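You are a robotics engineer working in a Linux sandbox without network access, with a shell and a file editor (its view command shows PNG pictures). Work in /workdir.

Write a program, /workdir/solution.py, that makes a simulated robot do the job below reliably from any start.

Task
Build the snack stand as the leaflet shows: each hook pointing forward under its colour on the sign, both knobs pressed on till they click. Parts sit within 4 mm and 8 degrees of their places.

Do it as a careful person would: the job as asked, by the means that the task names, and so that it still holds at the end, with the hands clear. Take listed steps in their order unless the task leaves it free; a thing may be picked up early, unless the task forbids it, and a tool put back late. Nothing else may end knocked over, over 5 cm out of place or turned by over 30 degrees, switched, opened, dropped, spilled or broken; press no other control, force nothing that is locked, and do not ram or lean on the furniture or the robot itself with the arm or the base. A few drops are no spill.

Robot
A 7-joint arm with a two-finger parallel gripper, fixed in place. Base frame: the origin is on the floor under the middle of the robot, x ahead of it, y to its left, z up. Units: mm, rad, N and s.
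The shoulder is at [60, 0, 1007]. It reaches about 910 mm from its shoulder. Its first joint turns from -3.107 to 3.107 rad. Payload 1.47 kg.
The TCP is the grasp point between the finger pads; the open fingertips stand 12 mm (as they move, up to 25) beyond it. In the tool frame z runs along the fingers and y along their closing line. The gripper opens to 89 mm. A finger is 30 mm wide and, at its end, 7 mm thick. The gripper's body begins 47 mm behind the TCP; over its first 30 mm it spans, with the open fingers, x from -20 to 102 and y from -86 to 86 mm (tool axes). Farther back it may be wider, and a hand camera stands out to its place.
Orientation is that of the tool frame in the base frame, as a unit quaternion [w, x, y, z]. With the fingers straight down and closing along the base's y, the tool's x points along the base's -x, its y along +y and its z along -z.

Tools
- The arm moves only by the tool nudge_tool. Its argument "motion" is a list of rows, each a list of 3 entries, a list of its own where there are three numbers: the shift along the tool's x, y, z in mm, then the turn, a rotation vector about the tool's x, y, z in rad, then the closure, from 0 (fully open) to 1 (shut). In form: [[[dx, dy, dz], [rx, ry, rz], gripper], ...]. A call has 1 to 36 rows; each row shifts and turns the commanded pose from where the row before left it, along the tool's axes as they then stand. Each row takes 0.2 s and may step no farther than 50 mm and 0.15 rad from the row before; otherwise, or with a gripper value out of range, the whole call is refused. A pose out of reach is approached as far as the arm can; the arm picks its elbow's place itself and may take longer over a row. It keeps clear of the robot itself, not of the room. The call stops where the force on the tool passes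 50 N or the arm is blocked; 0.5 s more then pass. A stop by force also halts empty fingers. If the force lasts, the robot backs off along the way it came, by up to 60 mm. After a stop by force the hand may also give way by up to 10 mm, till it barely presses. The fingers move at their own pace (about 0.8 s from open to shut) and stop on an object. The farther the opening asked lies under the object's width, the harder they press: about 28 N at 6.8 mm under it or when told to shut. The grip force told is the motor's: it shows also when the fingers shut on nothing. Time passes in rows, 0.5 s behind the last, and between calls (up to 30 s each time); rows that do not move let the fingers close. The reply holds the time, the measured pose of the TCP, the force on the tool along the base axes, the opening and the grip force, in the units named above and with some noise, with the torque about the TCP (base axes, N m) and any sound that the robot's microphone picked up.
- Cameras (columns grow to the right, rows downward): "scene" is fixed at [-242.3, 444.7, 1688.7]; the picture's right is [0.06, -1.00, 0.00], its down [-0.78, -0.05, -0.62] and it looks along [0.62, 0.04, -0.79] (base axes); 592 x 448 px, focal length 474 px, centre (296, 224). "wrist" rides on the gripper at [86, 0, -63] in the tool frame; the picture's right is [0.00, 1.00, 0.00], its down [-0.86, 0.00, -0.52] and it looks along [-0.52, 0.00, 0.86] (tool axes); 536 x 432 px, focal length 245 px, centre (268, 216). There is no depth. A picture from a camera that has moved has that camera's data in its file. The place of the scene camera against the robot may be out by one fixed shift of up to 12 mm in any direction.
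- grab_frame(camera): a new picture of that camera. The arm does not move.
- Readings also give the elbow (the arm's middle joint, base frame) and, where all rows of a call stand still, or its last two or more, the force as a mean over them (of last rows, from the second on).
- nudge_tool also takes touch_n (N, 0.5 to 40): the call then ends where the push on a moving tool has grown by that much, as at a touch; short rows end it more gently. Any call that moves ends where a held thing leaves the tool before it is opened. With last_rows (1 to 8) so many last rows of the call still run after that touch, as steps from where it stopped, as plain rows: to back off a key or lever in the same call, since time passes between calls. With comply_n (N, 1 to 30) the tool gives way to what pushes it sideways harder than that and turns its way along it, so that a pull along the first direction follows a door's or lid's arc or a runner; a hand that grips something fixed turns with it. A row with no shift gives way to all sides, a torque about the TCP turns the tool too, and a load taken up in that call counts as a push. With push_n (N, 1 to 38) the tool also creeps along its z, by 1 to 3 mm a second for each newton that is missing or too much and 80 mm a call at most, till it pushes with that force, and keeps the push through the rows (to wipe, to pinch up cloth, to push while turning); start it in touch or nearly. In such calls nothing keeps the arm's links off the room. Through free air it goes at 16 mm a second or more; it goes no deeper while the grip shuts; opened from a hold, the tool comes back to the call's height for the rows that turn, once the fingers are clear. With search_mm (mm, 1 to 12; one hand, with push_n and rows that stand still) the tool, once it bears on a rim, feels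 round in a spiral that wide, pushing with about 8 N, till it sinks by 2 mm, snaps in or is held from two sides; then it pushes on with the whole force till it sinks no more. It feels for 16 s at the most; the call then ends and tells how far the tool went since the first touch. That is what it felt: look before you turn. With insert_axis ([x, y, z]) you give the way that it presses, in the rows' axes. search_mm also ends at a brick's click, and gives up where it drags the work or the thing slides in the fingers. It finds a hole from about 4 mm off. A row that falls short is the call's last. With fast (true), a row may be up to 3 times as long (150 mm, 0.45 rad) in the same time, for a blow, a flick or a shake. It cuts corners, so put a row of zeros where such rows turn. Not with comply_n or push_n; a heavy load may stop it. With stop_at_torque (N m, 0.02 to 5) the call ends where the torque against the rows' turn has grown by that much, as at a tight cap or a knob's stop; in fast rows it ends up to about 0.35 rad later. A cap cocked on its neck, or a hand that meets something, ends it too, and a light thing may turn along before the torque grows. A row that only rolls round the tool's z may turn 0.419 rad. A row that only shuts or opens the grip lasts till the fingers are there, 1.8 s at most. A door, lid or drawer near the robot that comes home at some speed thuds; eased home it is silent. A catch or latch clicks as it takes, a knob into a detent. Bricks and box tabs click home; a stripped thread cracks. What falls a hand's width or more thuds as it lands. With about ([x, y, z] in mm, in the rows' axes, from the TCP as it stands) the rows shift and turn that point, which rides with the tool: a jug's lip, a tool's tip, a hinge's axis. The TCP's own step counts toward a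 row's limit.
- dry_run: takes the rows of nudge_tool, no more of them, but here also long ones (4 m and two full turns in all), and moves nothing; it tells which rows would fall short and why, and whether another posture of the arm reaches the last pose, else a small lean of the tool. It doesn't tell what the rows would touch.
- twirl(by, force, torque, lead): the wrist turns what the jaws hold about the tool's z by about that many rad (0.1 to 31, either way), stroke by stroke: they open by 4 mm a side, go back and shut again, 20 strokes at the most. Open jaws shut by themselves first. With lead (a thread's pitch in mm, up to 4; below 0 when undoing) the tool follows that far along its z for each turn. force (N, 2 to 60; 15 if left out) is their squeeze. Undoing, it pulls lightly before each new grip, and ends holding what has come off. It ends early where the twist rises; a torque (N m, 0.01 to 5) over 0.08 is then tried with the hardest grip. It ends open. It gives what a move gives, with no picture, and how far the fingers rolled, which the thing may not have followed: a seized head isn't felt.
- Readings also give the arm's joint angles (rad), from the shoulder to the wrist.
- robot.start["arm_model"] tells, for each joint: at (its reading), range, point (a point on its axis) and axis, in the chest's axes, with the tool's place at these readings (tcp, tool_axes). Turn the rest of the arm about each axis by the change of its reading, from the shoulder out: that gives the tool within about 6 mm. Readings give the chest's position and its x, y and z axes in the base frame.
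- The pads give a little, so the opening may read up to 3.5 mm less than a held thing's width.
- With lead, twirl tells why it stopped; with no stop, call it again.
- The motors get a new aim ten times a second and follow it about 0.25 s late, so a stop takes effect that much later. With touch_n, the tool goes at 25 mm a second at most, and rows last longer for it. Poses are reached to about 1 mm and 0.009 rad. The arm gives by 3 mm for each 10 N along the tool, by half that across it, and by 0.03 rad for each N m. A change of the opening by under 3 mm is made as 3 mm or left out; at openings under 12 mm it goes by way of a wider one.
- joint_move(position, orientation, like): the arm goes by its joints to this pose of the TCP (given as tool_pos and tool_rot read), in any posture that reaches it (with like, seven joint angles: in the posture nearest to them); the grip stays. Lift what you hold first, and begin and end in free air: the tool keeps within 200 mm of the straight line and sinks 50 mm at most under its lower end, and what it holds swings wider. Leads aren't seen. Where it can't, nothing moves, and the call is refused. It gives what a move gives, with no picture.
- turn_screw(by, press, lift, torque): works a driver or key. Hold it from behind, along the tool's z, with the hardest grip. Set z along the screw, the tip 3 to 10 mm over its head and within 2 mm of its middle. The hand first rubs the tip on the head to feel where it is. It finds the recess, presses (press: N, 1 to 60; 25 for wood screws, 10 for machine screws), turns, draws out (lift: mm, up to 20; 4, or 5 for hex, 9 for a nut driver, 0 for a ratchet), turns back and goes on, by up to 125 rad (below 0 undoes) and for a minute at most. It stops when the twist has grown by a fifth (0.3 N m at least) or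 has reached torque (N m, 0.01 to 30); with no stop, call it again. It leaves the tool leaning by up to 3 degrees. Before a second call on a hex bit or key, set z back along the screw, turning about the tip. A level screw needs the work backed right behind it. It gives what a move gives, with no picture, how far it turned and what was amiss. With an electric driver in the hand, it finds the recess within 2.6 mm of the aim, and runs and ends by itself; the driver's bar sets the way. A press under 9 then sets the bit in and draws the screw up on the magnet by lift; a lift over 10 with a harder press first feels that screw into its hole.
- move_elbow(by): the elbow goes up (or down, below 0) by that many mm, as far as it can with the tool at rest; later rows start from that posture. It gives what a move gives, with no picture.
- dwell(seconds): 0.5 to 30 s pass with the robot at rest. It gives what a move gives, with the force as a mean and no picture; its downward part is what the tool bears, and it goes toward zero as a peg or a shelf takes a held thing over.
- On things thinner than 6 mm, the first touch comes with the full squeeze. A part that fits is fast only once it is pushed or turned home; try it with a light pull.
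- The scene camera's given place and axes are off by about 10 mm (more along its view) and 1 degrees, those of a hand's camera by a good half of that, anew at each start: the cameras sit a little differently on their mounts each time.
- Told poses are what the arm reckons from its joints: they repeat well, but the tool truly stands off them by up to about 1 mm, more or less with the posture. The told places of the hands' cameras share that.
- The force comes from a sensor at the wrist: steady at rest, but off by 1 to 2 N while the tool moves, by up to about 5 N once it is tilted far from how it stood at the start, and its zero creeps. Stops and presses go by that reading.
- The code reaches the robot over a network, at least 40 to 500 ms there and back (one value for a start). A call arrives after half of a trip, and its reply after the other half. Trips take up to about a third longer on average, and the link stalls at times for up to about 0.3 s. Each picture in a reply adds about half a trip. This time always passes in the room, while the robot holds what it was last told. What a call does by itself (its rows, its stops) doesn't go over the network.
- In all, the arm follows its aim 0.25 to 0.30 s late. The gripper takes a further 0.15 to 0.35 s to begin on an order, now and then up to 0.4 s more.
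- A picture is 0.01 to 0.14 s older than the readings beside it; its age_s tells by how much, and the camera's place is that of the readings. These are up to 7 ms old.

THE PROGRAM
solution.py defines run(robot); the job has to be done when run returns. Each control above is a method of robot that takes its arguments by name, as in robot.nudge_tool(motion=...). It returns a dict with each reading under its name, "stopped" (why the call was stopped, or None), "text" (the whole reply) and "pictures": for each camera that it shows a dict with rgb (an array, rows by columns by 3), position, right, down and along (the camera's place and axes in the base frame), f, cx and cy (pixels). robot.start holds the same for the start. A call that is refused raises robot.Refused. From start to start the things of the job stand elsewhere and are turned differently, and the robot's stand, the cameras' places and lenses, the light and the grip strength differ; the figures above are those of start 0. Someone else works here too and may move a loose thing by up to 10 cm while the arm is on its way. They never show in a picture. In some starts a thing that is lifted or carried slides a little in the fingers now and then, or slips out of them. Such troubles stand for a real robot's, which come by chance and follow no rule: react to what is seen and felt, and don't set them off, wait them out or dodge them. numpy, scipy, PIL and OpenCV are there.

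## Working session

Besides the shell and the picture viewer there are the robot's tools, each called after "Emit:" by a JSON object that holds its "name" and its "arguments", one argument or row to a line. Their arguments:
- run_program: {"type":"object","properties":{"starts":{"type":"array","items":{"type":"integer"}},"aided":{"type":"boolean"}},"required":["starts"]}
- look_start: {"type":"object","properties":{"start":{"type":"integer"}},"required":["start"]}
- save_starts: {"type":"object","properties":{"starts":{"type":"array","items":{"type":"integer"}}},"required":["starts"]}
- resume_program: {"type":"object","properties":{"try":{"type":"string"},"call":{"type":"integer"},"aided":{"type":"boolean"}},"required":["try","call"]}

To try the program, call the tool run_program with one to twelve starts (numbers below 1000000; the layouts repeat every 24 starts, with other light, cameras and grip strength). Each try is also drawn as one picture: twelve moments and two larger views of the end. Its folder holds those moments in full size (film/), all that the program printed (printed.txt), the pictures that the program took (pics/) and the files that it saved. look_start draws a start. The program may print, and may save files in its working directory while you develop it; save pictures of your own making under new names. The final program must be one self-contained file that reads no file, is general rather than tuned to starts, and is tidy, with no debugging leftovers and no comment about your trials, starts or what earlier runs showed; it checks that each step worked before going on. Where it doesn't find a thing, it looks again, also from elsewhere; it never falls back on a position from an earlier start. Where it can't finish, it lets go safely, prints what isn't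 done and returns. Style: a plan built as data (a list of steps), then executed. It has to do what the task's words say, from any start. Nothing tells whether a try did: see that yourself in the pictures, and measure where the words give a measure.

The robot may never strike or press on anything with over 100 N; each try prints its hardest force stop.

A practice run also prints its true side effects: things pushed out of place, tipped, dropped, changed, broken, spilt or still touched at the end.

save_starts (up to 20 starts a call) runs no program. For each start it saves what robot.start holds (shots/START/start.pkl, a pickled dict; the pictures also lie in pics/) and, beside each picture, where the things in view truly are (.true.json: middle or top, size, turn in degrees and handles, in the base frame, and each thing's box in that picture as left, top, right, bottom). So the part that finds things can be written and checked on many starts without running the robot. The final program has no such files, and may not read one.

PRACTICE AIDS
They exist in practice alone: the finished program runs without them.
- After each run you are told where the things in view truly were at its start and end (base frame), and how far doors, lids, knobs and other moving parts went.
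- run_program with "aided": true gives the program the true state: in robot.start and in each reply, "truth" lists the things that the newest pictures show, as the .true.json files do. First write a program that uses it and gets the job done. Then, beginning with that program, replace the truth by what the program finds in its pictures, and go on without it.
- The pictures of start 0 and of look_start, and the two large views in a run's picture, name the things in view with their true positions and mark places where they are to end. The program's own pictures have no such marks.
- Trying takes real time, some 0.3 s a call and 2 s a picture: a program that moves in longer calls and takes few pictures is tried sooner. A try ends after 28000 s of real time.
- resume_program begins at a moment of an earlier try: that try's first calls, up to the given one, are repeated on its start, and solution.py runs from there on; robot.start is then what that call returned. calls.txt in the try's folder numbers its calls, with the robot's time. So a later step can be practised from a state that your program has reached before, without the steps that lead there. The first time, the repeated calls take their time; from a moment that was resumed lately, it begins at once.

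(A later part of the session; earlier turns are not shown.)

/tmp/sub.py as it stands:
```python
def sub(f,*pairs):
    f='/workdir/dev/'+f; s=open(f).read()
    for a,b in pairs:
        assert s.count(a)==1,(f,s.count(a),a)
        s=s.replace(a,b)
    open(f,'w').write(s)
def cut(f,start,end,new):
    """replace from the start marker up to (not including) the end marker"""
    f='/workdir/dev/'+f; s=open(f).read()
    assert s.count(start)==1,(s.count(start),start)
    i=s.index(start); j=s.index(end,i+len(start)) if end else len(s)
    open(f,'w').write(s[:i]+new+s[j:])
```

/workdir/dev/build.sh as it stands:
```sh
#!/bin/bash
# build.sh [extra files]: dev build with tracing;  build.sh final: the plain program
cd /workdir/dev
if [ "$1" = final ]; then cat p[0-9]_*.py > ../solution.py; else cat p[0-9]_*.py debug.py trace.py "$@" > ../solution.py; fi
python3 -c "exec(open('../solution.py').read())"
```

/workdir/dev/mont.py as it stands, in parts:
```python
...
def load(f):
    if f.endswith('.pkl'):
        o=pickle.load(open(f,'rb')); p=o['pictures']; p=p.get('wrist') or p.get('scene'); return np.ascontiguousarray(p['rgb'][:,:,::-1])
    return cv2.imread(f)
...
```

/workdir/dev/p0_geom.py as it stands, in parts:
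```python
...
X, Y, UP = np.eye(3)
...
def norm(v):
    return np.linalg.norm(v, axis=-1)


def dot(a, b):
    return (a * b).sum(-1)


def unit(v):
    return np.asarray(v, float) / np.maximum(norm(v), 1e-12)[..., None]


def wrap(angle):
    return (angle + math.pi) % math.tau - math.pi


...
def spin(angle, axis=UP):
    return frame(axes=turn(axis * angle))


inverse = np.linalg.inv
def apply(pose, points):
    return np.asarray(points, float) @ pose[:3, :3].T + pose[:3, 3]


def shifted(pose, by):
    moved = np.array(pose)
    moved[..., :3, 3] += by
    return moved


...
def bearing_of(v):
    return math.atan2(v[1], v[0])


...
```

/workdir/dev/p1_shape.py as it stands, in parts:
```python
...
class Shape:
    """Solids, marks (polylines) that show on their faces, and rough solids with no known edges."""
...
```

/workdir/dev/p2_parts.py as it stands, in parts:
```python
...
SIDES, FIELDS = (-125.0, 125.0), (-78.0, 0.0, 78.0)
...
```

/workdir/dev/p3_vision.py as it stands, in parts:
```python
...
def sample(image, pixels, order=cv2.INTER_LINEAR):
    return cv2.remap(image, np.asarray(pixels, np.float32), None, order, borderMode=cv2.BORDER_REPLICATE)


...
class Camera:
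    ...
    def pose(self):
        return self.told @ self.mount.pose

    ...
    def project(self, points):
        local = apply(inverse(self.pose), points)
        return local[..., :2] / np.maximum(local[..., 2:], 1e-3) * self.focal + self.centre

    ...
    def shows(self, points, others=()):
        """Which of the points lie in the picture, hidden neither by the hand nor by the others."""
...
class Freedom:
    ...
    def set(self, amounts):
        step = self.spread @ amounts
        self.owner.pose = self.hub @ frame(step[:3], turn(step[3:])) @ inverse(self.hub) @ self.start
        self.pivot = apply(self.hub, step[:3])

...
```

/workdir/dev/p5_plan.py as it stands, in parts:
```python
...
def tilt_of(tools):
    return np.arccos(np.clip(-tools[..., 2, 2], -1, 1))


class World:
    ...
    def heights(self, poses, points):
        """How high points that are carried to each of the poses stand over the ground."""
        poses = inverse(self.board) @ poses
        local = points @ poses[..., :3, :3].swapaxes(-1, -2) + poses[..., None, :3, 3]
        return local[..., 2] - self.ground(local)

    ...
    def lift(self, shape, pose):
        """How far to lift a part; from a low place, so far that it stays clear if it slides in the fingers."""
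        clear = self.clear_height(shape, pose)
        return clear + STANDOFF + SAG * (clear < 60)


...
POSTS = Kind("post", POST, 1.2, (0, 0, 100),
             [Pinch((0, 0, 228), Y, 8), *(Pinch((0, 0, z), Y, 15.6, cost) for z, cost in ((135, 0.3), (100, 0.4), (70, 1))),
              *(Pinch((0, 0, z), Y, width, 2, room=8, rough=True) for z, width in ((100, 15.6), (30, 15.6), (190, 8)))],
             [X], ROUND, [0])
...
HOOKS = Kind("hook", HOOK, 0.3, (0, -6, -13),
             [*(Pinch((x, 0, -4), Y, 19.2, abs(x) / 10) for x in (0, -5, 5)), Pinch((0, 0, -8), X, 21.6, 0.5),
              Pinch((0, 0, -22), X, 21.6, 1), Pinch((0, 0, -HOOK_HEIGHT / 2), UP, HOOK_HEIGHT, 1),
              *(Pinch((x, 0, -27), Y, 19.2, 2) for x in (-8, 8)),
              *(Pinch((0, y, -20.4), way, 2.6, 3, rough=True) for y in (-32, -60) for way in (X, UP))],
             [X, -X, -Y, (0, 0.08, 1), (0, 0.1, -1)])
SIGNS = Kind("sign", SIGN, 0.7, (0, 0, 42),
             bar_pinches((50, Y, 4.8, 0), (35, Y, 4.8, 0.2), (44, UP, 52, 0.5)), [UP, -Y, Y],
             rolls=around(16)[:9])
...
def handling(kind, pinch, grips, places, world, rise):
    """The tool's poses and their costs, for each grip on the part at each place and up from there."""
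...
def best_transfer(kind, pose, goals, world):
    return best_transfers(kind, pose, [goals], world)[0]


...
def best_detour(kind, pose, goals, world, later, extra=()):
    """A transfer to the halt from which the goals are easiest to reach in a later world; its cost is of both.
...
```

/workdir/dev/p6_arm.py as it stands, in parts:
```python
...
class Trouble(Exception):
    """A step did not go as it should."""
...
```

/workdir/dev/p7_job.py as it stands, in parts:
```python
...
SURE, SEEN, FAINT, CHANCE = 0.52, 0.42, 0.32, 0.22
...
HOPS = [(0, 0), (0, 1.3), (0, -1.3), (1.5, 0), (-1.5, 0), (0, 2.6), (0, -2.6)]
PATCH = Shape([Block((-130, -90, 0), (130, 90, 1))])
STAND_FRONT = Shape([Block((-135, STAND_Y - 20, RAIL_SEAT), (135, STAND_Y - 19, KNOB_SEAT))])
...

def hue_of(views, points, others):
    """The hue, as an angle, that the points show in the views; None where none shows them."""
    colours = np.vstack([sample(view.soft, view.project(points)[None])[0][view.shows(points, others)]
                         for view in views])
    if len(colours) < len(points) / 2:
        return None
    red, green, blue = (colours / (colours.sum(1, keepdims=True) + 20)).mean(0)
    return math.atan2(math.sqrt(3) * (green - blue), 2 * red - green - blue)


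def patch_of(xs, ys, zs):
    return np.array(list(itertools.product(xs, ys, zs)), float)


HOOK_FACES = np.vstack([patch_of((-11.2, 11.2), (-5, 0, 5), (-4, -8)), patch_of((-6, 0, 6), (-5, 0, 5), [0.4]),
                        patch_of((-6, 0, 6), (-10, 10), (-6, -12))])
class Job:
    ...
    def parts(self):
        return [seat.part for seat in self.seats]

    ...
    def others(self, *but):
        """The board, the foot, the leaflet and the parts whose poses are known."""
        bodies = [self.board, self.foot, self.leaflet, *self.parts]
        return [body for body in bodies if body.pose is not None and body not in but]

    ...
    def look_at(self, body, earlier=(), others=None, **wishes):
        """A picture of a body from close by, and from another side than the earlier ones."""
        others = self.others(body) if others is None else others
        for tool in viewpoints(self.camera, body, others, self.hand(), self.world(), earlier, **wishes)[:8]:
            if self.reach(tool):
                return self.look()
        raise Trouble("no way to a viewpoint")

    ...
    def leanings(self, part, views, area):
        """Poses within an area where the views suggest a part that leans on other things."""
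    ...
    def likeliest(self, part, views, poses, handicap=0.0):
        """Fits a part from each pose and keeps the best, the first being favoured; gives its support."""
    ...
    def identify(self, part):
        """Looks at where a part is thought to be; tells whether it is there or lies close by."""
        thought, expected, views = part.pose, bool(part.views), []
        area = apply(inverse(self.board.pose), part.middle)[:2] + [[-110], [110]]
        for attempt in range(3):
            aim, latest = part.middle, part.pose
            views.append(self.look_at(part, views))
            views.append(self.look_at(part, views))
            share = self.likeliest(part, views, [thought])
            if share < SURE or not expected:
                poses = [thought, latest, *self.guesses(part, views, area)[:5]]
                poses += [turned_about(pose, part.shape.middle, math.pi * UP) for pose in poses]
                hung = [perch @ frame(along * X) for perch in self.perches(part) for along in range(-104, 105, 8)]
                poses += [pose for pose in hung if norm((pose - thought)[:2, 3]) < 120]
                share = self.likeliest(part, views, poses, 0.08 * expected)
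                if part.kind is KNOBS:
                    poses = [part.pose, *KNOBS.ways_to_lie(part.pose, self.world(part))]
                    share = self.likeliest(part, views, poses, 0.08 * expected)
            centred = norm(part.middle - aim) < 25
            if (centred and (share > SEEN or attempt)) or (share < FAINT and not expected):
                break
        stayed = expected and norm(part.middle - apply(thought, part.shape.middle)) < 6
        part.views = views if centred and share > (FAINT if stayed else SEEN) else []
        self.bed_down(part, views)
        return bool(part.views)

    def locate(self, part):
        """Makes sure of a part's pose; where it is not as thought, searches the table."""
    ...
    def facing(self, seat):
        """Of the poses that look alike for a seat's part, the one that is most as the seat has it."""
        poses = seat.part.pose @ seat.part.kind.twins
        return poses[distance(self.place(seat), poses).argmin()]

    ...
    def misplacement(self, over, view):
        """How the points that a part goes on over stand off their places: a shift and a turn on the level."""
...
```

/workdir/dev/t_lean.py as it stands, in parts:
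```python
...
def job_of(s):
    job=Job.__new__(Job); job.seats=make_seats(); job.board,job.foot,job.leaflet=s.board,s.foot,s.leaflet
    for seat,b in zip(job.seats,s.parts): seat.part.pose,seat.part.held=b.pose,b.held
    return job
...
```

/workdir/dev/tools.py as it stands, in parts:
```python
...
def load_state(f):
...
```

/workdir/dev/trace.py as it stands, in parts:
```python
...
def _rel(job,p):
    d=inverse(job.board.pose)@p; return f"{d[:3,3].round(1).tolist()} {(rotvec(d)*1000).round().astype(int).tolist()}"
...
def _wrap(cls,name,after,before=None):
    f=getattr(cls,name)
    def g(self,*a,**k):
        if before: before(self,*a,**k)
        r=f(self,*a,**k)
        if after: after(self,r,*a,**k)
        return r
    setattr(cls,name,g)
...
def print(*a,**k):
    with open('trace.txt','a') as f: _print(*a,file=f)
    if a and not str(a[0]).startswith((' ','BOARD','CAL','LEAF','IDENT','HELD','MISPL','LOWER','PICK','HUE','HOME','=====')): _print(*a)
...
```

```bash
cd /workdir/dev; sed -n 330,704p p7_job.py
```

```text
        part.pose = None
        raise InVain(f"a {part.kind.name} is not found")

    def take_stock(self):
        """Finds the loose parts."""
        for part in self.parts:
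            if part.kept:
                part.views = self.overview
        for part in self.parts:
            if part.pose is None:
                self.locate(part)
        self.overview = []

    def read_sign(self):
        """Reads the colour of the sign's field over each hook's seat."""
        sign = next(part for part in self.parts if part.kind is SIGNS)
        seats, views = [seat for seat in self.seats if seat.part.kind is HOOKS], []
        self.locate(sign)
        for _ in range(4):
            views.append(self.look_at(sign, views, side=-sign.pose[:3, 1]))
            fields = [patch_of(seat.spot[0] + np.linspace(-30, 30, 9), [-3], (27, 44, 61)) for seat in seats]
            hues = [hue_of(views, apply(sign.pose, points), self.others()) for points in fields]
            if None not in hues and all(abs(wrap(a - b)) > 0.35 for a, b in itertools.combinations(hues, 2)):
                for seat, hue in zip(seats, hues):
                    seat.hue = hue
                return
        raise Trouble("the sign's colours do not show")

    def facing(self, seat):
        """Of the poses that look alike for a seat's part, the one that is most as the seat has it."""
        poses = seat.part.pose @ seat.part.kind.twins
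        return poses[distance(self.place(seat), poses).argmin()]

    def seated(self, seat, tolerance=4.0):
        """Whether a part, as last seen, sits in its seat."""
        off = inverse(self.place(seat)) @ self.facing(seat)
        return abs(off[0, 3]) < tolerance and abs(off[1, 3]) < 4 and -4 < off[2, 3] < seat.give + 4 and norm(rotvec(off)) < 0.14

    def check(self, kinds):
        """Looks some kinds of parts over; one that is out of its seat is fitted again if it lies open."""
        views, stand = [], Body(STAND_FRONT, self.foot.pose)
        for _ in range(2):
            views.append(self.look_at(stand, views, side=-self.foot.pose[:3, 1]))
        for seat in self.seats:
            part, known = seat.part, seat.part.pose
            if part.kind in kinds and not (self.likeliest(part, views, [known]) > SEEN and self.seated(seat)):
                part.pose, part.views = known, views
                if not (self.identify(part) and self.seated(seat)):
                    seat.filled = self.seats[-1].filled
                    part.pose = known if seat.filled else part.pose
                    raise Trouble(f"the {seat.name} is not seen in its place")

    # ------------------------------------------------------------ handling

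    def widest(self, pinch, tool, part):
        """An opening that leaves the fingers room, both to the part and to all else."""
        gaps = {wider: self.world(part).room(pinch.hull(wider, APPROACH), tool, 8)[0] for wider in (0, 8, 16)}
        return pinch.width + pinch.room + max(wider for wider in gaps if gaps[wider] > gaps[0] - 0.5)

    def approach(self, part, tool):
        """Goes to a pose close to a part, and makes sure that the part has not been moved meanwhile."""
        self.go(tool)
        before, view = part.middle, self.look()
        self.refit(part, [*part.views, view])
        if support([view], part, self.others(part))[0] < FAINT:
            if not self.identify(part) or norm(part.middle - before) > 5:
                raise Trouble(f"the {part.kind.name} is not where it was")
            self.go(tool)

    def pick(self, part, transfer):
        """Takes a part, and lifts it clear."""
        back, before = frame(-APPROACH * UP), part.pose
        opening = self.widest(transfer.pinch, transfer.take, part)
        self.arm.set_opening(opening)
        self.approach(part, transfer.take @ back)
        point = transfer.take @ inverse(transfer.grip) @ frame(transfer.pinch.point)
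        take = shifted(transfer.take, ((part.pose @ inverse(before) @ point)[:3, 3] - point[:3, 3]) * [1, 1, 0.5])
        self.arm.move(take @ back)
        if not self.arm.move(take, stride=4, touch_n=4) and distance(self.arm.pose, take) > 3:
            self.arm.move(take @ back)
            raise Trouble(f"the fingers met something on the way to the {part.kind.name}")
        self.arm.set_opening(0)
        if not transfer.pinch.holds(self.arm.opening):
            self.arm.set_opening(opening)
            self.arm.move(take @ back)
            raise Trouble(f"the fingers did not close on the {part.kind.name}")
        lift = self.world(part).lift(part.shape, part.pose)
        part.pose, part.held, part.views, self.grasp = inverse(transfer.grip), True, [], transfer
        self.arm.clicked = False
        if not self.arm.rise(lift, 5, touch_n=12):
            self.arm.move(take, stride=4, touch_n=12)
            self.let_go(part, before)
            raise Trouble(f"the {part.kind.name} does not lift")

    def refit_held(self, part):
        """Looks how the part sits in the fingers; gives the picture, and how far the part was off."""
        view, tries, taken, point = self.look(), [], inverse(self.grasp.grip), self.grasp.pinch.point
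        last = shifted(turned_about(taken, point, rotvec(part.pose @ self.grasp.grip) * Y),
                       apply(part.pose - taken, point) * [1, 0, 1])
        downs = np.unique([unit(-tool[2, :3] * [1, 0, 1]).round(1) for tool in (self.grasp.take, view.tool)], axis=0)
        slid = [shifted(taken, way * down) for down in downs for way in range(7, SAG + 8, 7)]
        slid = [pose for pose in slid if part.shape.hull.gaps(pose, BETWEEN_PADS)[0] < 0]
        stiff = min(0.04, 1 / part.shape.radius)
        for start, slack, handicap in [(taken, 1, 0), (last, 1, 1), (last, 7, 4), *((pose, 2.5, 3) for pose in slid)]:
            trial = Body(part.shape, start, True)
            turns = (stiff, (slack if slack > 3 else 1.5) / 45, stiff)
            freedom = Freedom(trial, (slack, 0.6, 0.7 * slack), turns, apply(inverse(start) @ taken, point), np.eye(3))
            fit([view], [trial], [freedom], self.others(part), round(5 + 3 * slack))
            share, count = support([view], trial, self.others(part))
            tries.append(((share - CHANCE) * count - handicap, trial.pose))
        before, part.pose = part.pose, max(tries, key=lambda t: t[0])[1]
        return view, distance(before, part.pose, part.shape.radius)

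    def misplacement(self, over, view):
        """How the points that a part goes on over stand off their places: a shift and a turn on the level."""
        if not over:
            return frame()
        wanted, found = [], []
        for seat, point in over:
            trial = Body(seat.part.shape, self.facing(seat))
            fit([view], [trial], [Freedom(trial, (1, 1, 0.3), (0, 0, 0.004))], self.others(seat.part), 5)
            wanted.append(apply(self.place(seat), point))
            found.append(apply(trial.pose, point))
        yaw = wrap(bearing_of(found[-1] - found[0]) - bearing_of(wanted[-1] - wanted[0]))
        return frame(np.mean(found, 0) * [1, 1, 0]) @ spin(yaw) @ frame(np.mean(wanted, 0) * [-1, -1, 0])

    def lower(self, part, goal, rise):
        """Lowers a part, slowly where it enters and where it lands, till it bears; gives the height left.

        A part that seemed to have slid down in the fingers may prove to sit as it was taken.
        """
        def height(pose):
            return (self.arm.pose @ pose)[2, 3] - goal[2, 3]

        doubt = max(height(inverse(self.grasp.grip)) - height(part.pose), 0)
        for end, stride in ((max(rise - 16, 8), 1.6), (8, 5), (-9 - doubt, 1.6)):
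            way = height(part.pose) - end
            if way > 0 and not self.arm.rise(-way, stride, touch_n=4):
                break
        return height(part.pose) + np.clip(-height(part.pose), 0, doubt)

    def put(self, part, goal, seat=None):
        """Carries the held part over a goal, in a seat or not, lines it up by sight, lowers it and lets go."""
        rise, over = self.world().clear_height(part.shape, goal), seat.over if seat else []
        above = shifted(goal, (rise + STANDOFF) * UP)
        for offset in [-50 * self.foot.pose[:3, 1]] * bool(rise > 10) + [SAG * UP]:
            tool = shifted(above, offset) @ inverse(part.pose)
            if self.world().room(self.hand(tool), tool)[0] > 4 and self.reach(tool):
                view = self.refit_held(part)[0]
                if seat and self.follow_foot(view):
                    raise Trouble("the stand has been moved")
                break
        for hop in HOPS:
            for _ in range(3):
                self.go(above @ inverse(part.pose))
                view, off = self.refit_held(part)
                if off < 3:
                    break
            target = shifted(self.misplacement(over, view) @ goal, self.foot.pose[:3, :2] @ hop)
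            tool = shifted(target, rise * UP) @ inverse(part.pose)
            self.arm.move(tool, stride=4, touch_n=4)
            entries = [apply(self.place(other), point) for other, point in over] or [target[:3, 3]]
            entries = np.array(entries) * [1, 1, 0] + target[2, 3] * UP
            self.arm.line_up(tool, apply(part.pose @ inverse(target), entries))
            left = self.lower(part, goal, rise)
            if seat.admits(left + (goal - self.place(seat))[2, 3]) if seat else left < (4 if rise > 10 else 30):
                return self.let_go(part, goal)
            self.arm.rise(above[2, 3] - (self.arm.pose @ part.pose)[2, 3], 8)
        raise Trouble(f"the {part.kind.name} does not go in")

    def let_go(self, part, pose):
        self.arm.set_opening(self.widest(self.grasp.pinch, self.arm.pose, part))
        part.pose, part.held, part.views = pose, False, [self.camera]
        self.arm.move(self.arm.aim @ frame(-APPROACH * UP), stride=12)

    def set_aside(self, part, goals, later):
        """Puts a part down where the goals will be easy to reach from."""
        self.locate(part)
        detour = best_detour(part.kind, part.pose, goals, self.world(part), later)
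        if detour.goal is None:
            raise Trouble(f"no grip on the {part.kind.name}")
        self.pick(part, detour)
        self.put(part, detour.goal)

    def secure_knobs(self):
        """Brings in any knob that might roll off the board, or could not be taken once the stand is up."""
        stand = [Body(seat.part.shape, self.place(seat)) for seat in self.seats if seat.part.kind is not KNOBS]
        later = World(self.board.pose, self.foot.pose, [self.leaflet, *stand])
        for seat in self.seats[len(stand):]:
            part, goals = seat.part, self.goals(seat)
            inside = (np.abs(apply(inverse(self.board.pose), part.middle)[:2]) < BOARD_HALF - 22).all()
            if not inside or best_transfer(KNOBS, part.pose, goals, later).cost > AWKWARD:
                self.set_aside(part, goals, later)

    def free(self, part, goals):
        """Sets aside a loose part that bars the way to this one."""
        loose = [seat for seat in self.seats if not seat.filled and seat.part is not part and seat.part.views]
        for seat in sorted(loose, key=lambda seat: norm(seat.part.middle - part.middle)):
            world = self.world(part, seat.part)
            if best_detour(part.kind, part.pose, goals, world, world).goal is not None:
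                return self.set_aside(seat.part, self.goals(seat), self.world(seat.part))
        raise Trouble(f"no grip on the {part.kind.name}")

    def find_for(self, seat):
        """Locates the part for a seat; hooks change seats till this one has the hook of its colour."""
        for _ in range(6):
            part = seat.part
            self.locate(part)
            if part.kind is not HOOKS:
                return part
            hue = hue_of(part.views, apply(part.pose, HOOK_FACES), self.others())
            if hue is not None:
                empty = [other for other in self.seats if other.part.kind is HOOKS and not other.filled]
                match = min(empty, key=lambda other: abs(wrap(other.hue - hue)))
                seat.part, match.part = match.part, part
                if match is seat:
                    return part
        raise Trouble(f"no hook has the colour for the {seat.name}")

    def install(self, seat):
        """Brings a part to its seat, by way of another grip where one grip cannot do it."""
        for attempt in range(6):
            part, place = self.find_for(seat), self.place(seat)
            if self.seated(seat, min(2 + attempt / 2, 3.5) if part.kind is HOOKS else 4):
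                seat.filled = True
                return
            kind, world, goals = part.kind, self.world(part), self.goals(seat)
            transfer = best_transfer(kind, part.pose, goals, world)
            if transfer.cost > AWKWARD:
                detour = best_detour(kind, part.pose, goals, world, world, [goals @ spin(math.pi)])
                transfer = min(transfer, detour, key=cost_of)
            if transfer.goal is None:
                self.free(part, goals)
                continue
            self.pick(part, transfer)
            if norm((transfer.goal - place)[:2, 3]) < 1:
                self.put(part, transfer.goal, seat)
                part.pose = frame(place[:3, 3], part.pose[:3, :3])
            else:
                self.put(part, transfer.goal)
        raise InVain(f"the {seat.name} does not stay in its place")

    def press(self, seat):
        """Presses a knob straight down with the side of the shut fingers, harder and harder, till it clicks."""
        if not self.arm.clicked:
            tool = pressing_pose(apply(seat.part.pose, KNOB_LENGTH * UP), self.world(seat.part))
            if tool is None:
                raise Trouble(f"no way to press the {seat.name}")
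            self.arm.set_opening(0)
            self.go(shifted(tool, 15 * UP))
            self.arm.line_up(shifted(tool, 15 * UP), [np.zeros(3)])
            if not self.arm.move(shifted(tool, -6 * UP), stride=1.5, touch_n=3):
                for force in (14, 22, 30, 35, 38):
                    if not self.arm.clicked:
                        self.arm.bear_down(force)
                self.arm.bear_down(1)
            self.arm.rise(20, 4)
        if not self.arm.clicked:
            self.locate(seat.part)
            seat.filled = self.seated(seat)
            raise Trouble(f"the {seat.name} did not click")
        self.arm.clicked = False

    def regroup(self):
        """Gets ready for a step: puts back a part that is still held, goes home and looks round."""
        part = self.held
        if part and not self.grasp.pinch.holds(self.arm.opening):
            self.lose(part)
        elif part and self.putting_back:
            self.arm.rise(-400, 5, touch_n=4)
            self.let_go(part, self.arm.pose @ part.pose)
            part.fallen = True
        elif part:
            self.putting_back = True
            self.put(part, self.grasp.take @ inverse(self.grasp.grip))
        self.putting_back = False
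        if self.arm.lens is not None:
            self.go_home()
            view = self.look()
            self.follow(self.board, self.others(self.board, self.leaflet), view)
            self.follow_foot(view)
        for part in self.parts:
            if part.fallen:
                self.locate(part)
                part.fallen = False

    def lose(self, part):
        """Takes a part that left the fingers to be back in place if it was over one, else to lie below."""
        pose = self.arm.pose @ part.pose
        places = [self.grasp.take @ inverse(self.grasp.grip), self.grasp.goal]
        below = self.world().dropped(part.shape, pose)
        part.pose = next((place for place in places if norm((place - pose)[:2, 3]) < 6), below)
        part.held, part.fallen, self.overview = False, True, []

    def leave(self):
        """Ends with empty fingers and the hand clear."""
        for _ in range(4):
            for part in self.parts:
                part.fallen = False
            with suppress(Trouble):
                return self.regroup()


# ---------------------------------------------------------------- the plan

@dataclass(eq=False)
class Step:
    """An act of the job with its arguments.

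    It is undone when its seat loses its part, or by any trouble before the seat that it guards is filled.
    """
    what: str
    act: Callable
    args: tuple = ()
    seat: Seat = None
    guards: Seat = None
    tries: int = 7
    vital: bool = True


def make_seats():
    """The stand's seats in the leaflet's order."""
    tip, names = (0, 0, POST_LENGTH), ("left", "right")
    posts = [Seat(f"{name} post", Part(POSTS, kept), (x, STAND_Y, POST_SEAT), slide=18)
             for name, kept, x in zip(names, POSTS_KEPT, SIDES)]
    tips = [(post, tip) for post in posts]
    rail = Seat("rail", Part(RAILS), (0, STAND_Y, RAIL_SEAT), tips, slide=18)
    hooks = [Seat(f"{name} hook", Part(HOOKS, kept), (x, STAND_Y, HOOK_SEAT), [(rail, (x, 0, RAIL_HEIGHT))])
             for name, kept, x in zip(("left", "middle", "right"), HOOKS_KEPT, FIELDS)]
    sign = Seat("sign", Part(SIGNS, SIGN_KEPT), (0, STAND_Y, SIGN_SEAT), tips, slide=25)
    knobs = [Seat(f"{name} knob", Part(KNOBS), (x, STAND_Y, KNOB_SEAT), [over], give=3)
             for name, x, over in zip(names, SIDES, tips)]
    return [*posts, rail, *hooks, sign, *knobs]


def make_plan(seats):
    def fitting(kind):
        return [Step(f"fit the {seat.name}", Job.install, (seat,), seat) for seat in seats if seat.part.kind is kind]

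    def pressing(seat):
        return Step(f"press the {seat.name} on", Job.press, (seat,), seat, tries=3, vital=False)

    return [Step("find the board", Job.survey, tries=3),
            Step("find the parts", Job.take_stock),
            Step("secure the knobs", Job.secure_knobs, vital=False),
            Step("read the sign", Job.read_sign),
            *fitting(POSTS), *fitting(RAILS), *fitting(HOOKS),
            Step("check the hooks", Job.check, ([HOOKS],), guards=fitting(SIGNS)[0].seat),
            *fitting(SIGNS),
            *(step for fitted in fitting(KNOBS) for step in (fitted, pressing(fitted.seat))),
            Step("check the stand", Job.check, ([RAILS, HOOKS, SIGNS, KNOBS],), tries=2)]


def execute(job, plan):
    """Does the first step that is not done, till none is left or a vital one has no tries left."""
    done = []
    while (step := next((s for s in plan if s not in done and (s.tries > 0 or s.vital)), None)) and step.tries > 0:
        step.tries -= 1
        try:
            job.regroup()
            step.act(job, *step.args)
            done.append(step)
        except Trouble as trouble:
            print(f"{step.what}: {trouble}")
            step.tries -= 2 * isinstance(trouble, InVain)
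            done = [s for s in done if not s.guards or s.guards.filled]
        done = [s for s in done if not s.seat or s.seat.filled]
    job.leave()
    return [step for step in plan if step not in done]


def run(robot):
    seats = make_seats()
    undone = execute(Job(robot, seats), make_plan(seats))
    print("not done: " + ", ".join(step.what for step in undone) if undone else "the stand is built")
```

```bash
cd /workdir/dev; cat /tmp/sub.py; cat trace.py | head -120; cat t_lean.py; cat inject.py; ls /workdir/runs | tail -30
```

```text
def sub(f,*pairs):
    f='/workdir/dev/'+f; s=open(f).read()
    for a,b in pairs:
        assert s.count(a)==1,(f,s.count(a),a)
        s=s.replace(a,b)
    open(f,'w').write(s)
def cut(f,start,end,new):
    """replace from the start marker up to (not including) the end marker"""
    f='/workdir/dev/'+f; s=open(f).read()
    assert s.count(start)==1,(s.count(start),start)
    i=s.index(start); j=s.index(end,i+len(start)) if end else len(s)
    open(f,'w').write(s[:i]+new+s[j:])


# ---- dev tracing
_run=run
def _rel(job,p):
    d=inverse(job.board.pose)@p; return f"{d[:3,3].round(1).tolist()} {(rotvec(d)*1000).round().astype(int).tolist()}"
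_names={'post':'stand post','rail':'hook rail','hook':'packet hook','sign':'snack sign','knob':'end knob'}
def _truth(job,part,pose):
    T=[t for t in (job.arm.robot.truth or []) if t['name']==_names[part.kind.name]]
    if not T or pose is None: return ''
    m=apply(pose,part.shape.middle); t=min(T,key=lambda t:norm(m-t['centre']))
    return f"| est-true {(job.board.pose[:3,:3].T@(m-t['centre'])).round(1).tolist()} true {apply(inverse(job.board.pose),t['centre']).round().tolist()} yaw {t['yaw']} tilt {t['tilt']}"
def _wrap(cls,name,after,before=None):
    f=getattr(cls,name)
    def g(self,*a,**k):
        if before: before(self,*a,**k)
        r=f(self,*a,**k)
        if after: after(self,r,*a,**k)
        return r
    setattr(cls,name,g)
def _state(job,tag):
    _pk.dump(dict(board=job.board.pose,foot=job.foot.pose,leaflet=job.leaflet.pose,mount=job.arm.mount.pose,lens=job.arm.lens,parts=[(p.kind.name,p.pose,p.held) for p in job.parts],views=[[v.n for v in p.views] for p in job.parts],overview=[v.n for v in job.overview],tag=tag,step=getattr(job,'step',None),closure=job.arm.closure,filled=[s.filled for s in job.seats],hues=[s.hue for s in job.seats]),open(f's{job.arm.robot.n:03d}_{tag}.pkl','wb'))
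_wrap(Arm,'look',lambda a,v:setattr(v,'n',a.robot.n))
_wrap(Job,'find_board',lambda j,r,v,*a:print('BOARD',j.board.pose[:3,3],'yaw %.4f'%bearing_of(j.board.pose[:3,0]),'support %.2f'%support(v,Body(SETTING,j.board.pose))[0]))
_wrap(Job,'calibrate',lambda j,r,v,*a:print('CAL',j.board.pose[:3,3],'yaw %.4f'%bearing_of(j.board.pose[:3,0]),'mount',j.arm.mount.pose[:3,3],rotvec(j.arm.mount.pose)*1000,'support %.2f'%r))
_wrap(Job,'survey',lambda j,r:(print('LEAFLET',_rel(j,j.leaflet.pose),'lens',j.arm.lens[:3,3]),_state(j,'survey')))
_wrap(Job,'identify',lambda j,r,p:(print('IDENT',p.kind.name,r,_rel(j,p.pose),[round(float(support([v],p,j.others(p))[0]),2) for v in p.views],_truth(j,p,p.pose)),_state(j,'ident')))
_wrap(Job,'refit',lambda j,r,p,v,*a:print('      refit',p.kind.name,'%.2f/%d'%r,_rel(j,p.pose)))
_wrap(Job,'refit_held',lambda j,r,p:(print('HELD',p.kind.name,'off %.1f'%r[1],'vs grip',(p.pose@j.grasp.grip)[:3,3],rotvec(p.pose@j.grasp.grip)*1000,'%.2f/%d'%support([r[0]],p,j.others(p)),_truth(j,p,r[0].tool@p.pose)),_state(j,'held')))
_wrap(Job,'misplacement',lambda j,r,over,v:over and print('MISPLACED',[(j.board.pose[:3,:3].T@(apply(r@j.place(s),q)-apply(j.place(s),q)))[:2].round(1).tolist() for s,q in over]))
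_wrap(Job,'lower',lambda j,r,p,g,rise:print('LOWERED left %.1f of %.0f'%(r,rise),_rel(j,j.arm.pose@p.pose)))
_wrap(Job,'pick',None,lambda j,p,t:print('PICK',p.kind.name,'cost %.1f'%t.cost,t.pinch.point,'spot',apply(inverse(t.grip),t.pinch.point).round().tolist(),'tilt %.2f -> %.2f'%(tilt_of(t.take),tilt_of(t.goal@t.grip)),'goal',_rel(j,t.goal)))
_wrap(Job,'find_leaflet',lambda j,r,v:print('LEAFLET',_rel(j,j.leaflet.pose),support(v,j.leaflet,[j.board])))
_wrap(Job,'follow',lambda j,r,b,*a:r and print('FOLLOWED','foot' if b is j.foot else 'board',b.pose[:3,3],_rel(j,j.foot.pose)))
_wrap(Job,'go_home',None,lambda j:print('HOME twist %.1f'%j.arm.twist))
_wrap(Job,'read_sign',lambda j,r:print('HUES',[s.hue and round(s.hue,2) for s in j.seats]))
_mk=make_plan
def make_plan(seats):
    plan=_mk(seats)
    for st in plan:
        def act(job,*a,st=st,f=st.act):
            job.step=st.what; print('=====',st.what,'call',job.arm.robot.n,'cpu %.0f'%_time.process_time())
            if job.arm.lens is not None: _state(job,'step')
            return f(job,*a)
        st.act=act
    return plan
_print=print
def print(*a,**k):
    with open('trace.txt','a') as f: _print(*a,file=f)
    if a and not str(a[0]).startswith((' ','BOARD','CAL','LEAF','IDENT','HELD','MISPL','LOWER','PICK','HUE','HOME','=====')): _print(*a)
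def run(robot):
    try: _run(Spy(robot))
    except Exception:
        import traceback; print(traceback.format_exc())
exec(open('/workdir/dev/env.py').read())
import re
def job_of(s):
    job=Job.__new__(Job); job.seats=make_seats(); job.board,job.foot,job.leaflet=s.board,s.foot,s.leaflet
    for seat,b in zip(job.seats,s.parts): seat.part.pose,seat.part.held=b.pose,b.held
    return job
if __name__=='__main__':
  ims=[]
  for a in sys.argv[1:]:
    run,pat,k=a.split('|'); T=open(f'/workdir/runs/{run}/trace.txt').read(); T=T[T.index(pat):]; T=T[:T.index('\n',T.index('IDENT'))]
    ns=[int(n) for n in re.findall(r'#(\d+) picture wrist',T)][1:]
    s=load_state(glob.glob(f'/workdir/runs/{run}/s{ns[-1]:03d}_ident.pkl')[0]); job=job_of(s); part=job.parts[int(k)]
    views=[s.view(n) for n in ns[:2]]; area=apply(inverse(s.board.pose),part.middle)[:2]+[[-110],[110]]
    print(run,ns,T.split('|')[-1],len(part.kind.leanings)); t=time.time()
    poses=job.leanings(part,views,area); t1=time.time()
    for q in poses[:12]: b=Body(part.shape,q); print('    ',apply(inverse(s.board.pose),b.middle).round(),'tilt %.0f'%math.degrees(math.acos(q[2,2])),'%.2f/%d'%support(views,b,job.others(part)))
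    share=job.likeliest(part,views,poses); print('  ->%.2f'%share,apply(inverse(s.board.pose),part.middle).round(),'tilt %.0f'%math.degrees(math.acos(part.pose[2,2])),'%.0f s + %.0f s'%(t1-t,time.time()-t1))
    ims+=[label(draw(v,[part],job.others(part),scale=1),run) for v in views]
  sheet(ims[:6],3)

# ---- dev only: lets go of parts in mid-carry, to practise the recovery
_INJ=dict(kinds={'post':.5,'rail':1,'hook':.5,'sign':1,'knob':.6},salt=1)
_inj=dict(left=None,seen=set(),rng=None,width=0)
def _armed(job,r,part,t):
    if _inj['rng'] is None: _inj['rng']=np.random.default_rng(int(abs(job.board.pose[0,3])*1000)+_INJ['salt'])
    _inj['left']=None
    if id(part) not in _inj['seen']:
        _inj['seen'].add(id(part))
        if _inj['rng'].random()<_INJ['kinds'].get(part.kind.name,0):
            way=norm((t.goal@t.grip-t.take)[:3,3])/30
            _inj['left']=int(_inj['rng'].random()*(way+2)); _inj['width']=t.pinch.width
_wrap(Job,'pick',_armed)
_wrap(Job,'let_go',None,lambda *a:_inj.update(left=None))
_rr=Arm.run_rows
def _run_rows(arm,poses,**o):
    k=_inj['left']
    if k is None or o: return _rr(arm,poses,**o)
    if k>=len(poses):
        _inj['left']=k-len(poses); return _rr(arm,poses,**o)
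    _inj['left']=None; poses=list(poses[:k+3]); poses+=[poses[-1]]*(k+5-len(poses))
    steps=[inverse(a)@b for a,b in zip([arm.aim,*poses],poses)]
    rows=[[s[:3,3].tolist(),rotvec(s).tolist(),1.0 if i<k else 1-(_inj['width']+30)/FULL_OPENING] for i,s in enumerate(steps)][-36:]
    arm.note(arm.robot.nudge_tool(motion=rows)); arm.closure=0.5; arm.set_opening(0)
    raise Trouble('INJECTED drop')
Arm.run_rows=_run_rows
021_start7
021_start8
022_start11
022_start13
022_start15
022_start16
022_start2
022_start20
023_start10
023_start11
023_start13
023_start15
023_start16
023_start20
023_start21
023_start7
024_start21
025_start25
025_start26
025_start27
025_start28
025_start30
025_start32
025_start36
025_start38
026_start18
026_start19
026_start2
026_start23
026_start26
```

```bash
cd /workdir/dev; cat > /tmp/e11.py <<'EOF'
exec(open('/tmp/sub.py').read())
cut('p7_job.py','def hue_of(views','def patch_of','''def tint_of(views, points, others):
    """The colour that the points show in the views, as a spot on the colour wheel; None where they are hidden."""
    colours = np.vstack([sample(view.soft, view.project(points)[None])[0][view.shows(points, others)]
                         for view in views])
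    if len(colours) < len(points) / 2:
        return None
    red, green, blue = (colours / (colours.sum(1, keepdims=True) + 20)).mean(0)
    return np.array([2 * red - green - blue, math.sqrt(3) * (green - blue)])


''')
cut('p7_job.py','    def read_sign(self):','    def facing(self','''    def read(self, sign, side):
        """Finds out whether the sign's face towards a side is its printed front; if so, gives the fields' hues."""
        front, back = sorted((sign.pose, sign.pose @ spin(math.pi)), key=lambda pose: dot(pose[:3, 1], side))
        fields, views, tints = [apply(front, FIELD_FACE + x * X) for x in FIELDS], [], []
        while len(views) < 3 and len(tints) < len(fields):
            views.append(self.look_at(sign, views, side=-front[:3, 1]))
            tints = [tint for points in fields if (tint := tint_of(views, points, self.others())) is not None]
        if len(tints) > 1:
            sign.pose = front if max(norm(a - b) for a, b in itertools.combinations(tints, 2)) > BLANK else back
        return [bearing_of(tint) for tint in tints if sign.pose is front]

    def read_sign(self):
        """Reads the colour of the sign's field over each hook's seat."""
        sign, away = next(part for part in self.parts if part.kind is SIGNS), self.board.pose[:3, 1]
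        self.locate(sign)
        hues = self.read(sign, -away) or self.read(sign, away)
        if len(hues) < len(FIELDS) or any(abs(wrap(a - b)) < 0.35 for a, b in itertools.combinations(hues, 2)):
            raise Trouble("the sign's colours do not show")
        for seat, hue in zip((seat for seat in self.seats if seat.part.kind is HOOKS), hues):
            seat.hue = hue

''')
sub('p7_job.py',
('''HOOK_FACES = np.vstack(''','''BLANK = 0.2
FIELD_FACE = patch_of(np.linspace(-30, 30, 9), [-3], (27, 44, 61))
HOOK_FACES = np.vstack('''),
('''            if part.kind is not HOOKS:
                return part
            hue = hue_of(part.views, apply(part.pose, HOOK_FACES), self.others())
            if hue is not None:
                empty = [other for other in self.seats if other.part.kind is HOOKS and not other.filled]
                match = min(empty, key=lambda other: abs(wrap(other.hue - hue)))
''','''            if part.kind is SIGNS:
                self.read(part, UP - self.board.pose[:3, 1])
            if part.kind is not HOOKS:
                return part
            tint = tint_of(part.views, apply(part.pose, HOOK_FACES), self.others())
            if tint is not None:
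                empty = [other for other in self.seats if other.part.kind is HOOKS and not other.filled]
                match = min(empty, key=lambda other: abs(wrap(other.hue - bearing_of(tint))))
'''),
('''                    share = self.likeliest(part, views, poses, 0.08 * expected)
            centred''','''                    share = self.likeliest(part, views, poses, 0.08 * expected)
                elif part.fallen and share < SURE and len(part.kind.rolls):
                    share = self.likeliest(part, views, [part.pose, *self.leanings(part, views, area)], 0.03)
            centred'''),
('''        for hop in HOPS:
''','''        for hop in self.hops(part, goal):
'''),
('''shifted(self.misplacement(over, view) @ goal, self.foot.pose[:3, :2] @ hop)''','''shifted(self.misplacement(over, view) @ goal, hop)'''),
('''    def put(self, part, goal, seat=None):''','''    def hops(self, part, goal):
        """Shifts by which to try a part at a goal; the lower end of a post may have swung between the pads."""
        hops = [self.foot.pose[:3, :2] @ hop for hop in HOPS]
        sway = unit(np.cross((goal @ self.grasp.grip)[:3, 1], UP))
        return hops[:1] + [way * sway for way in SWAYS if part.kind is POSTS] + hops[1:]

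    def put(self, part, goal, seat=None):'''),
('''PATCH = Shape(''','''SWAYS = (3.3, -3.3, 6.6, -6.6, 10, -10)
PATCH = Shape('''),
)
sub('trace.py',("_wrap(Job,'read_sign'","""_tint=tint_of
def tint_of(*a):
    r=_tint(*a); print('      tint',r); return r
_wrap(Job,'read',lambda j,r,p,s:print('HUES read',np.round(r,2),_rel(j,p.pose)))
_wrap(Job,'leanings',lambda j,r,p,*a:print('      leanings',len(r)))
_wrap(Job,'read_sign'"""))
EOF
python3 /tmp/e11.py && ./build.sh; cat env.py; ls /workdir/runs/025_start36/*.pkl | tail -30; grep -n "IDENT sign\|=====" /workdir/runs/025_start36/trace.txt | tail -22 | cut -c1-220
```

```text
for f in sorted(__import__('glob').glob('/workdir/dev/p[0-9]_*.py'))+['/workdir/dev/tools.py']: exec(compile(open(f).read(),f,'exec'))
/workdir/runs/025_start36/s567_ident.pkl
/workdir/runs/025_start36/s569_step.pkl
/workdir/runs/025_start36/s578_step.pkl
/workdir/runs/025_start36/s583_ident.pkl
/workdir/runs/025_start36/s606_ident.pkl
/workdir/runs/025_start36/s606_step.pkl
/workdir/runs/025_start36/s615_step.pkl
/workdir/runs/025_start36/s620_ident.pkl
/workdir/runs/025_start36/s633_held.pkl
/workdir/runs/025_start36/s635_held.pkl
/workdir/runs/025_start36/s646_ident.pkl
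/workdir/runs/025_start36/s657_held.pkl
/workdir/runs/025_start36/s660_held.pkl
/workdir/runs/025_start36/s673_ident.pkl
/workdir/runs/025_start36/s675_step.pkl
/workdir/runs/025_start36/s680_ident.pkl
/workdir/runs/025_start36/s693_held.pkl
/workdir/runs/025_start36/s695_held.pkl
/workdir/runs/025_start36/s707_ident.pkl
/workdir/runs/025_start36/s710_step.pkl
/workdir/runs/025_start36/s719_step.pkl
/workdir/runs/025_start36/s725_ident.pkl
/workdir/runs/025_start36/s737_held.pkl
/workdir/runs/025_start36/s739_held.pkl
/workdir/runs/025_start36/s750_ident.pkl
/workdir/runs/025_start36/s752_step.pkl
/workdir/runs/025_start36/s762_step.pkl
/workdir/runs/025_start36/s772_ident.pkl
/workdir/runs/025_start36/s775_step.pkl
/workdir/runs/025_start36/s786_ident.pkl
840:===== fit the left hook call 324 cpu 98
914:===== fit the left hook call 356 cpu 109
986:===== fit the middle hook call 409 cpu 115
1086:===== fit the middle hook call 437 cpu 124
1192:===== fit the right hook call 517 cpu 135
1264:===== check the hooks call 569 cpu 140
1278:===== fit the sign call 578 cpu 142
1285:IDENT sign True [-295.1, 59.6, -0.2] [0, 0, 0] [0.77, 0.7] | est-true [0.1, -0.7, 0.1] true [-295.0, 60.0, 35.0] yaw -90.0 tilt 0
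1343:IDENT sign True [-242.4, 49.2, 29.2] [116, 2079, 1963] [0.7, 0.72, 0.75, 0.69] | est-true [-0.2, -0.3, 0.2] true [-233.0, 83.0, 28.0] yaw -105.0 tilt 92
1344:===== check the hooks call 606 cpu 150
1358:===== fit the sign call 615 cpu 151
1365:IDENT sign True [-242.5, 48.8, 29.4] [117, 2074, 1967] [0.81, 0.78] | est-true [-0.3, -0.7, 0.4] true [-233.0, 83.0, 28.0] yaw -105.0 tilt 92
1399:IDENT sign True [-0.1, 100.1, 187.9] [1, 2, -3142] [0.6, 0.57] | est-true [0.1, -0.3, 0.2] true [-0.0, 100.0, 223.0] yaw -90.0 tilt 0
1434:IDENT sign True [-0.1, 99.5, 187.5] [-9, 1, 3] [0.72, 0.38] | est-true [0.1, -0.6, -0.2] true [-0.0, 100.0, 223.0] yaw 90.0 tilt 0
1438:===== fit the left knob call 675 cpu 160
1486:===== press the left knob on call 710 cpu 163
1497:===== fit the right knob call 719 cpu 163
1542:===== press the right knob on call 752 cpu 166
1554:===== check the stand call 762 cpu 166
1585:IDENT sign True [-0.1, 99.5, 188.3] [0, -3, -3139] [0.65, 0.62] | est-true [0.1, -0.8, 0.6] true [-0.0, 100.0, 223.0] yaw 90.0 tilt 0
1591:===== check the stand call 775 cpu 170
1623:IDENT sign True [-0.0, 99.7, 188.3] [0, 1, -3140] [0.65, 0.73] | est-true [0.2, -0.7, 0.6] true [-0.0, 100.0, 223.0] yaw 90.0 tilt 0
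```

```bash
cd /workdir/dev; cat > t_tint.py <<'EOF'
exec(open('/workdir/dev/t_lean.py').read().split("if __name__")[0])
for run in sys.argv[1:]:
    seen=set(); out=[]
    for f in sorted(glob.glob(f'/workdir/runs/{run}/s*_ident.pkl')):
        import pickle; raw=pickle.load(open(f,'rb')); ns=tuple(raw['views'][6])
        if len(ns) not in (2,4) or ns in seen or raw['parts'][6][1] is None: continue
        seen.add(ns); s=load_state(f); job=job_of(s); sign=job.parts[6]
        try: views=[s.view(n) for n in ns]
        except Exception as e: continue
        for pose in (sign.pose,sign.pose@spin(math.pi)):
            t=[tint_of(views,apply(pose,FIELD_FACE+x*X),job.others()) for x in FIELDS]; t=[a for a in t if a is not None]
            if len(t)>1: c=[norm(a-b) for a,b in itertools.combinations(t,2)]; out.append('%d:%.2f-%.2f'%(ns[0],min(c),max(c)))
    print(run,*out)
EOF
OMP_NUM_THREADS=1 python3 t_tint.py $(ls /workdir/runs | grep -E "^02[0235]_")
```

```text
020_start10
020_start14 66:0.42-0.83 275:0.57-1.11 275:0.01-0.05 306:0.47-0.88 306:0.01-0.03
020_start17 92:0.20-0.43 92:0.01-0.02 317:0.21-0.46 317:0.01-0.02 344:0.45-0.91 344:0.01-0.09
020_start22 91:0.26-0.57 91:0.01-0.02 167:0.00-0.03 328:0.01-0.03 352:0.46-0.91 352:0.03-0.05
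020_start5 70:0.22-0.46 70:0.01-0.02 279:0.32-0.64 279:0.01-0.03 304:0.42-0.80 304:0.01-0.03
020_start7
020_start8 47:0.36-0.74 252:0.52-1.09 252:0.01-0.02 280:0.47-0.94 280:0.01-0.10
020_start9 91:0.35-0.70 310:0.35-0.73 340:0.26-0.53 340:0.03-0.07
022_start11 51:0.37-0.79
022_start13 50:0.40-0.80
022_start15 49:0.26-0.55 49:0.01-0.01
022_start16 54:0.41-0.81
022_start2 90:0.01-0.02 424:0.01-0.02 440:0.00-0.00 456:0.00-0.01 477:0.00-0.01 500:0.00-0.01 527:0.00-0.01
022_start20 56:0.40-0.81
023_start10 61:0.34-0.72 279:0.39-0.78 279:0.01-0.03 308:0.43-0.86 308:0.03-0.11
023_start11 67:0.38-0.77 279:0.37-0.77 307:0.44-0.84 307:0.01-0.05
023_start13 52:0.40-0.80 269:0.36-0.74 269:0.03-0.09 300:0.45-0.91 300:0.03-0.11
023_start15 52:0.24-0.50 52:0.00-0.02 322:0.38-0.76 322:0.00-0.01 339:0.00-0.01 352:0.00-0.01 382:0.42-0.88 382:0.01-0.02
023_start16 57:0.39-0.78 279:0.39-0.79 307:0.49-0.97 307:0.03-0.07
023_start20 59:0.39-0.80 294:0.35-0.69 294:0.01-0.04 326:0.46-0.88 326:0.02-0.08
023_start21 59:0.43-0.83
023_start7 77:0.34-0.68 77:0.01-0.02 299:0.01-0.02 331:0.45-0.88 331:0.01-0.05
025_start25 79:0.37-0.73 413:0.32-0.62 413:0.02-0.08
025_start26
025_start27 46:0.33-0.68 46:0.00-0.02 326:0.34-0.69 326:0.01-0.02 343:0.30-0.62 343:0.01-0.03 577:0.32-0.65 577:0.00-0.03 603:0.41-0.83 603:0.01-0.05
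025_start28 60:0.56-1.11 60:0.01-0.03 464:0.56-1.13 464:0.00-0.03 485:0.39-0.81 495:0.40-0.86 510:0.39-0.85 525:0.39-0.85 539:0.40-0.86 553:0.39-0.86 567:0.40-0.85
025_start30 86:0.15-0.30 86:0.00-0.02 404:0.38-0.75 404:0.00-0.02 423:0.28-0.50 423:0.00-0.03 438:0.27-0.49 438:0.00-0.03 462:0.47-0.90 462:0.02-0.09
025_start32 53:0.38-0.82 347:0.53-1.11 347:0.01-0.03 367:0.53-1.11 367:0.00-0.03 381:0.53-1.11 381:0.01-0.04 408:0.45-0.85 408:0.05-0.10
025_start36 84:0.01-0.02 580:0.01-0.03 599:0.52-0.97 617:0.54-1.02 644:0.06-0.15 671:0.01-0.02 671:0.41-0.71 770:0.52-1.02 770:0.01-0.02 784:0.54-1.05 784:0.01-0.02
025_start38 84:0.54-1.16 84:0.02-0.06
```

```bash
cd /workdir/dev; ls /workdir/runs/025_start27/s7[5-9]*_ident.pkl /workdir/runs/025_start28/s5[0-9]*_ident.pkl; cat > t_detour.py <<'EOF'
exec(open('/workdir/dev/t_lean.py').read().split("if __name__")[0])
for a in sys.argv[1:]:
    f,k=a.split('|'); s=load_state(glob.glob('/workdir/runs/'+f+'*.pkl')[0]); job=job_of(s); seat=job.seats[int(k)]; part=seat.part
    world,goals=job.world(part),job.goals(seat); t=time.time()
    tr=best_transfer(part.kind,part.pose,goals,world); d=best_detour(part.kind,part.pose,goals,world,world,[goals@spin(math.pi)])
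    rel=lambda p:(apply(inverse(s.board.pose)@p,part.shape.middle).round().tolist(),(inverse(s.board.pose)@p)[:3,2].round(2).tolist())
    print(a,rel(part.pose),'direct %.1f detour %.1f'%(tr.cost,d.cost),d.goal is not None and (rel(d.goal),d.pinch.point,d.pinch.rough),'%.0f s'%(time.time()-t))
EOF
OMP_NUM_THREADS=1 python3 t_detour.py "025_start28/s567_ident|6" "025_start28/s487_ident|6" "025_start27/s76[0-9]_ident|8" 2>&1 | tail
```

```text
/workdir/runs/025_start27/s750_ident.pkl
/workdir/runs/025_start27/s759_ident.pkl
/workdir/runs/025_start27/s766_ident.pkl
/workdir/runs/025_start27/s774_ident.pkl
/workdir/runs/025_start27/s783_ident.pkl
/workdir/runs/025_start27/s792_ident.pkl
/workdir/runs/025_start28/s513_ident.pkl
/workdir/runs/025_start28/s528_ident.pkl
/workdir/runs/025_start28/s541_ident.pkl
/workdir/runs/025_start28/s556_ident.pkl
/workdir/runs/025_start28/s569_ident.pkl
Traceback (most recent call last):
  File "/workdir/dev/t_detour.py", line 3, in <module>
    f,k=a.split('|'); s=load_state(glob.glob('/workdir/runs/'+f+'*.pkl')[0]); job=job_of(s); seat=job.seats[int(k)]; part=seat.part
                                   ~~~~~~~~~~~~~~~~~~~~~~~~~~~~~~~~~~~~~^^^
IndexError: list index out of range
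```

```bash
cd /workdir/dev; OMP_NUM_THREADS=1 python3 t_detour.py "025_start28/s569_ident|6" "025_start28/s513_ident|6" "025_start27/s766_ident|8" "025_start27/s792_ident|8" 2>&1 | tail
```

```text
025_start28/s569_ident|6 ([-295.0, 77.0, 26.0], [-0.0, 0.84, -0.54]) direct inf detour 10.8 (([300.0, -105.0, 30.0], [-0.0, 0.84, -0.54]), (45, 0, 35), False) 3 s
025_start28/s513_ident|6 ([-295.0, 77.0, 26.0], [-0.0, 0.84, -0.54]) direct inf detour 10.9 (([300.0, -105.0, 30.0], [-0.0, 0.84, -0.54]), (45, 0, 35), False) 2 s
025_start27/s766_ident|8 ([228.0, -6.0, 11.0], [-0.63, 0.76, 0.17]) direct inf detour inf False 1 s
025_start27/s792_ident|8 ([228.0, -6.0, 11.0], [-0.63, 0.76, 0.18]) direct inf detour inf False 1 s
```

```bash
cd /workdir/dev; cat > /tmp/d1.py <<'EOF'
exec(open('/workdir/dev/t_lean.py').read().split("if __name__")[0])
s=load_state('/workdir/runs/025_start27/s766_ident.pkl'); job=job_of(s); seat=job.seats[8]; part=seat.part; kind=part.kind
world=job.world(part); lift=world.lift(kind.shape,part.pose); print('lift',lift,'height',world.heights(part.pose,kind.shape.corners).min())
print([(p.kind.name,apply(inverse(s.board.pose),p.middle).round().tolist()) for p in job.parts])
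for pinch,grips,costs in kind.grips:
    takes,taking=handling(kind,pinch,grips,part.pose@kind.twins,world,lift)
    ok=np.isfinite(taking.min(1)); print(pinch.across.round(2),pinch.room,ok.sum(),(costs+taking.min(1)).min())
    for r in np.nonzero(ok)[0][:3]:
        t=takes[r,taking[r].argmin()]; print('     tilt %.2f'%tilt_of(t),(inverse(s.board.pose)@t)[:3].round(2).tolist())
EOF
OMP_NUM_THREADS=1 python3 /tmp/d1.py
```

```text
lift 49.0 height -0.38109425266817176
[('post', [-126.0, 100.0, 138.0]), ('post', [125.0, 100.0, 138.0]), ('rail', [-0.0, 99.0, 177.0]), ('hook', [-77.0, 53.0, 186.0]), ('hook', [-1.0, 54.0, 184.0]), ('hook', [78.0, 54.0, 185.0]), ('sign', [1.0, 99.0, 224.0]), ('knob', [-125.0, 99.0, 275.0]), ('knob', [228.0, -6.0, 11.0])]
[0. 1. 0.] 12 0 inf
[0. 1. 0.] 7 0 inf
[0. 0. 1.] 7 0 inf
[0.   0.95 0.32] 7 8 3.8141362874036284
     tilt 0.17 [[0.35, -0.93, -0.11, 233.68], [-0.92, -0.36, 0.13, -18.46], [-0.16, 0.06, -0.99, 28.61]]
     tilt 0.09 [[0.34, -0.94, 0.08, 228.6], [-0.94, -0.34, -0.04, -11.78], [0.06, -0.06, -1.0, 29.0]]
     tilt 0.09 [[0.34, -0.94, 0.08, 229.8], [-0.94, -0.34, -0.04, -15.46], [0.06, -0.06, -1.0, 31.23]]
[0.   0.45 0.89] 7 6 5.025114821550837
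     tilt 0.22 [[-0.39, -0.9, -0.21, 227.36], [-0.92, 0.39, 0.04, -16.75], [0.05, 0.21, -0.98, 30.14]]
     tilt 0.25 [[-0.37, -0.91, -0.22, 227.68], [-0.91, 0.4, -0.11, -13.71], [0.19, 0.16, -0.97, 31.59]]
     tilt 0.18 [[-0.47, -0.86, 0.16, 219.27], [-0.87, 0.49, 0.06, -16.56], [-0.13, -0.11, -0.98, 28.34]]
[0.   0.77 0.64] 7 23 4.111326230205169
     tilt 0.21 [[-0.02, -1.0, -0.01, 227.81], [-0.98, 0.02, 0.21, -9.38], [-0.21, 0.02, -0.98, 27.72]]
     tilt 0.21 [[-0.02, -1.0, -0.01, 227.64], [-0.98, 0.02, 0.21, -20.55], [-0.21, 0.02, -0.98, 27.39]]
     tilt 0.05 [[-0.01, -1.0, -0.02, 227.83], [-1.0, 0.02, -0.05, -5.11], [0.05, 0.02, -1.0, 25.08]]
```

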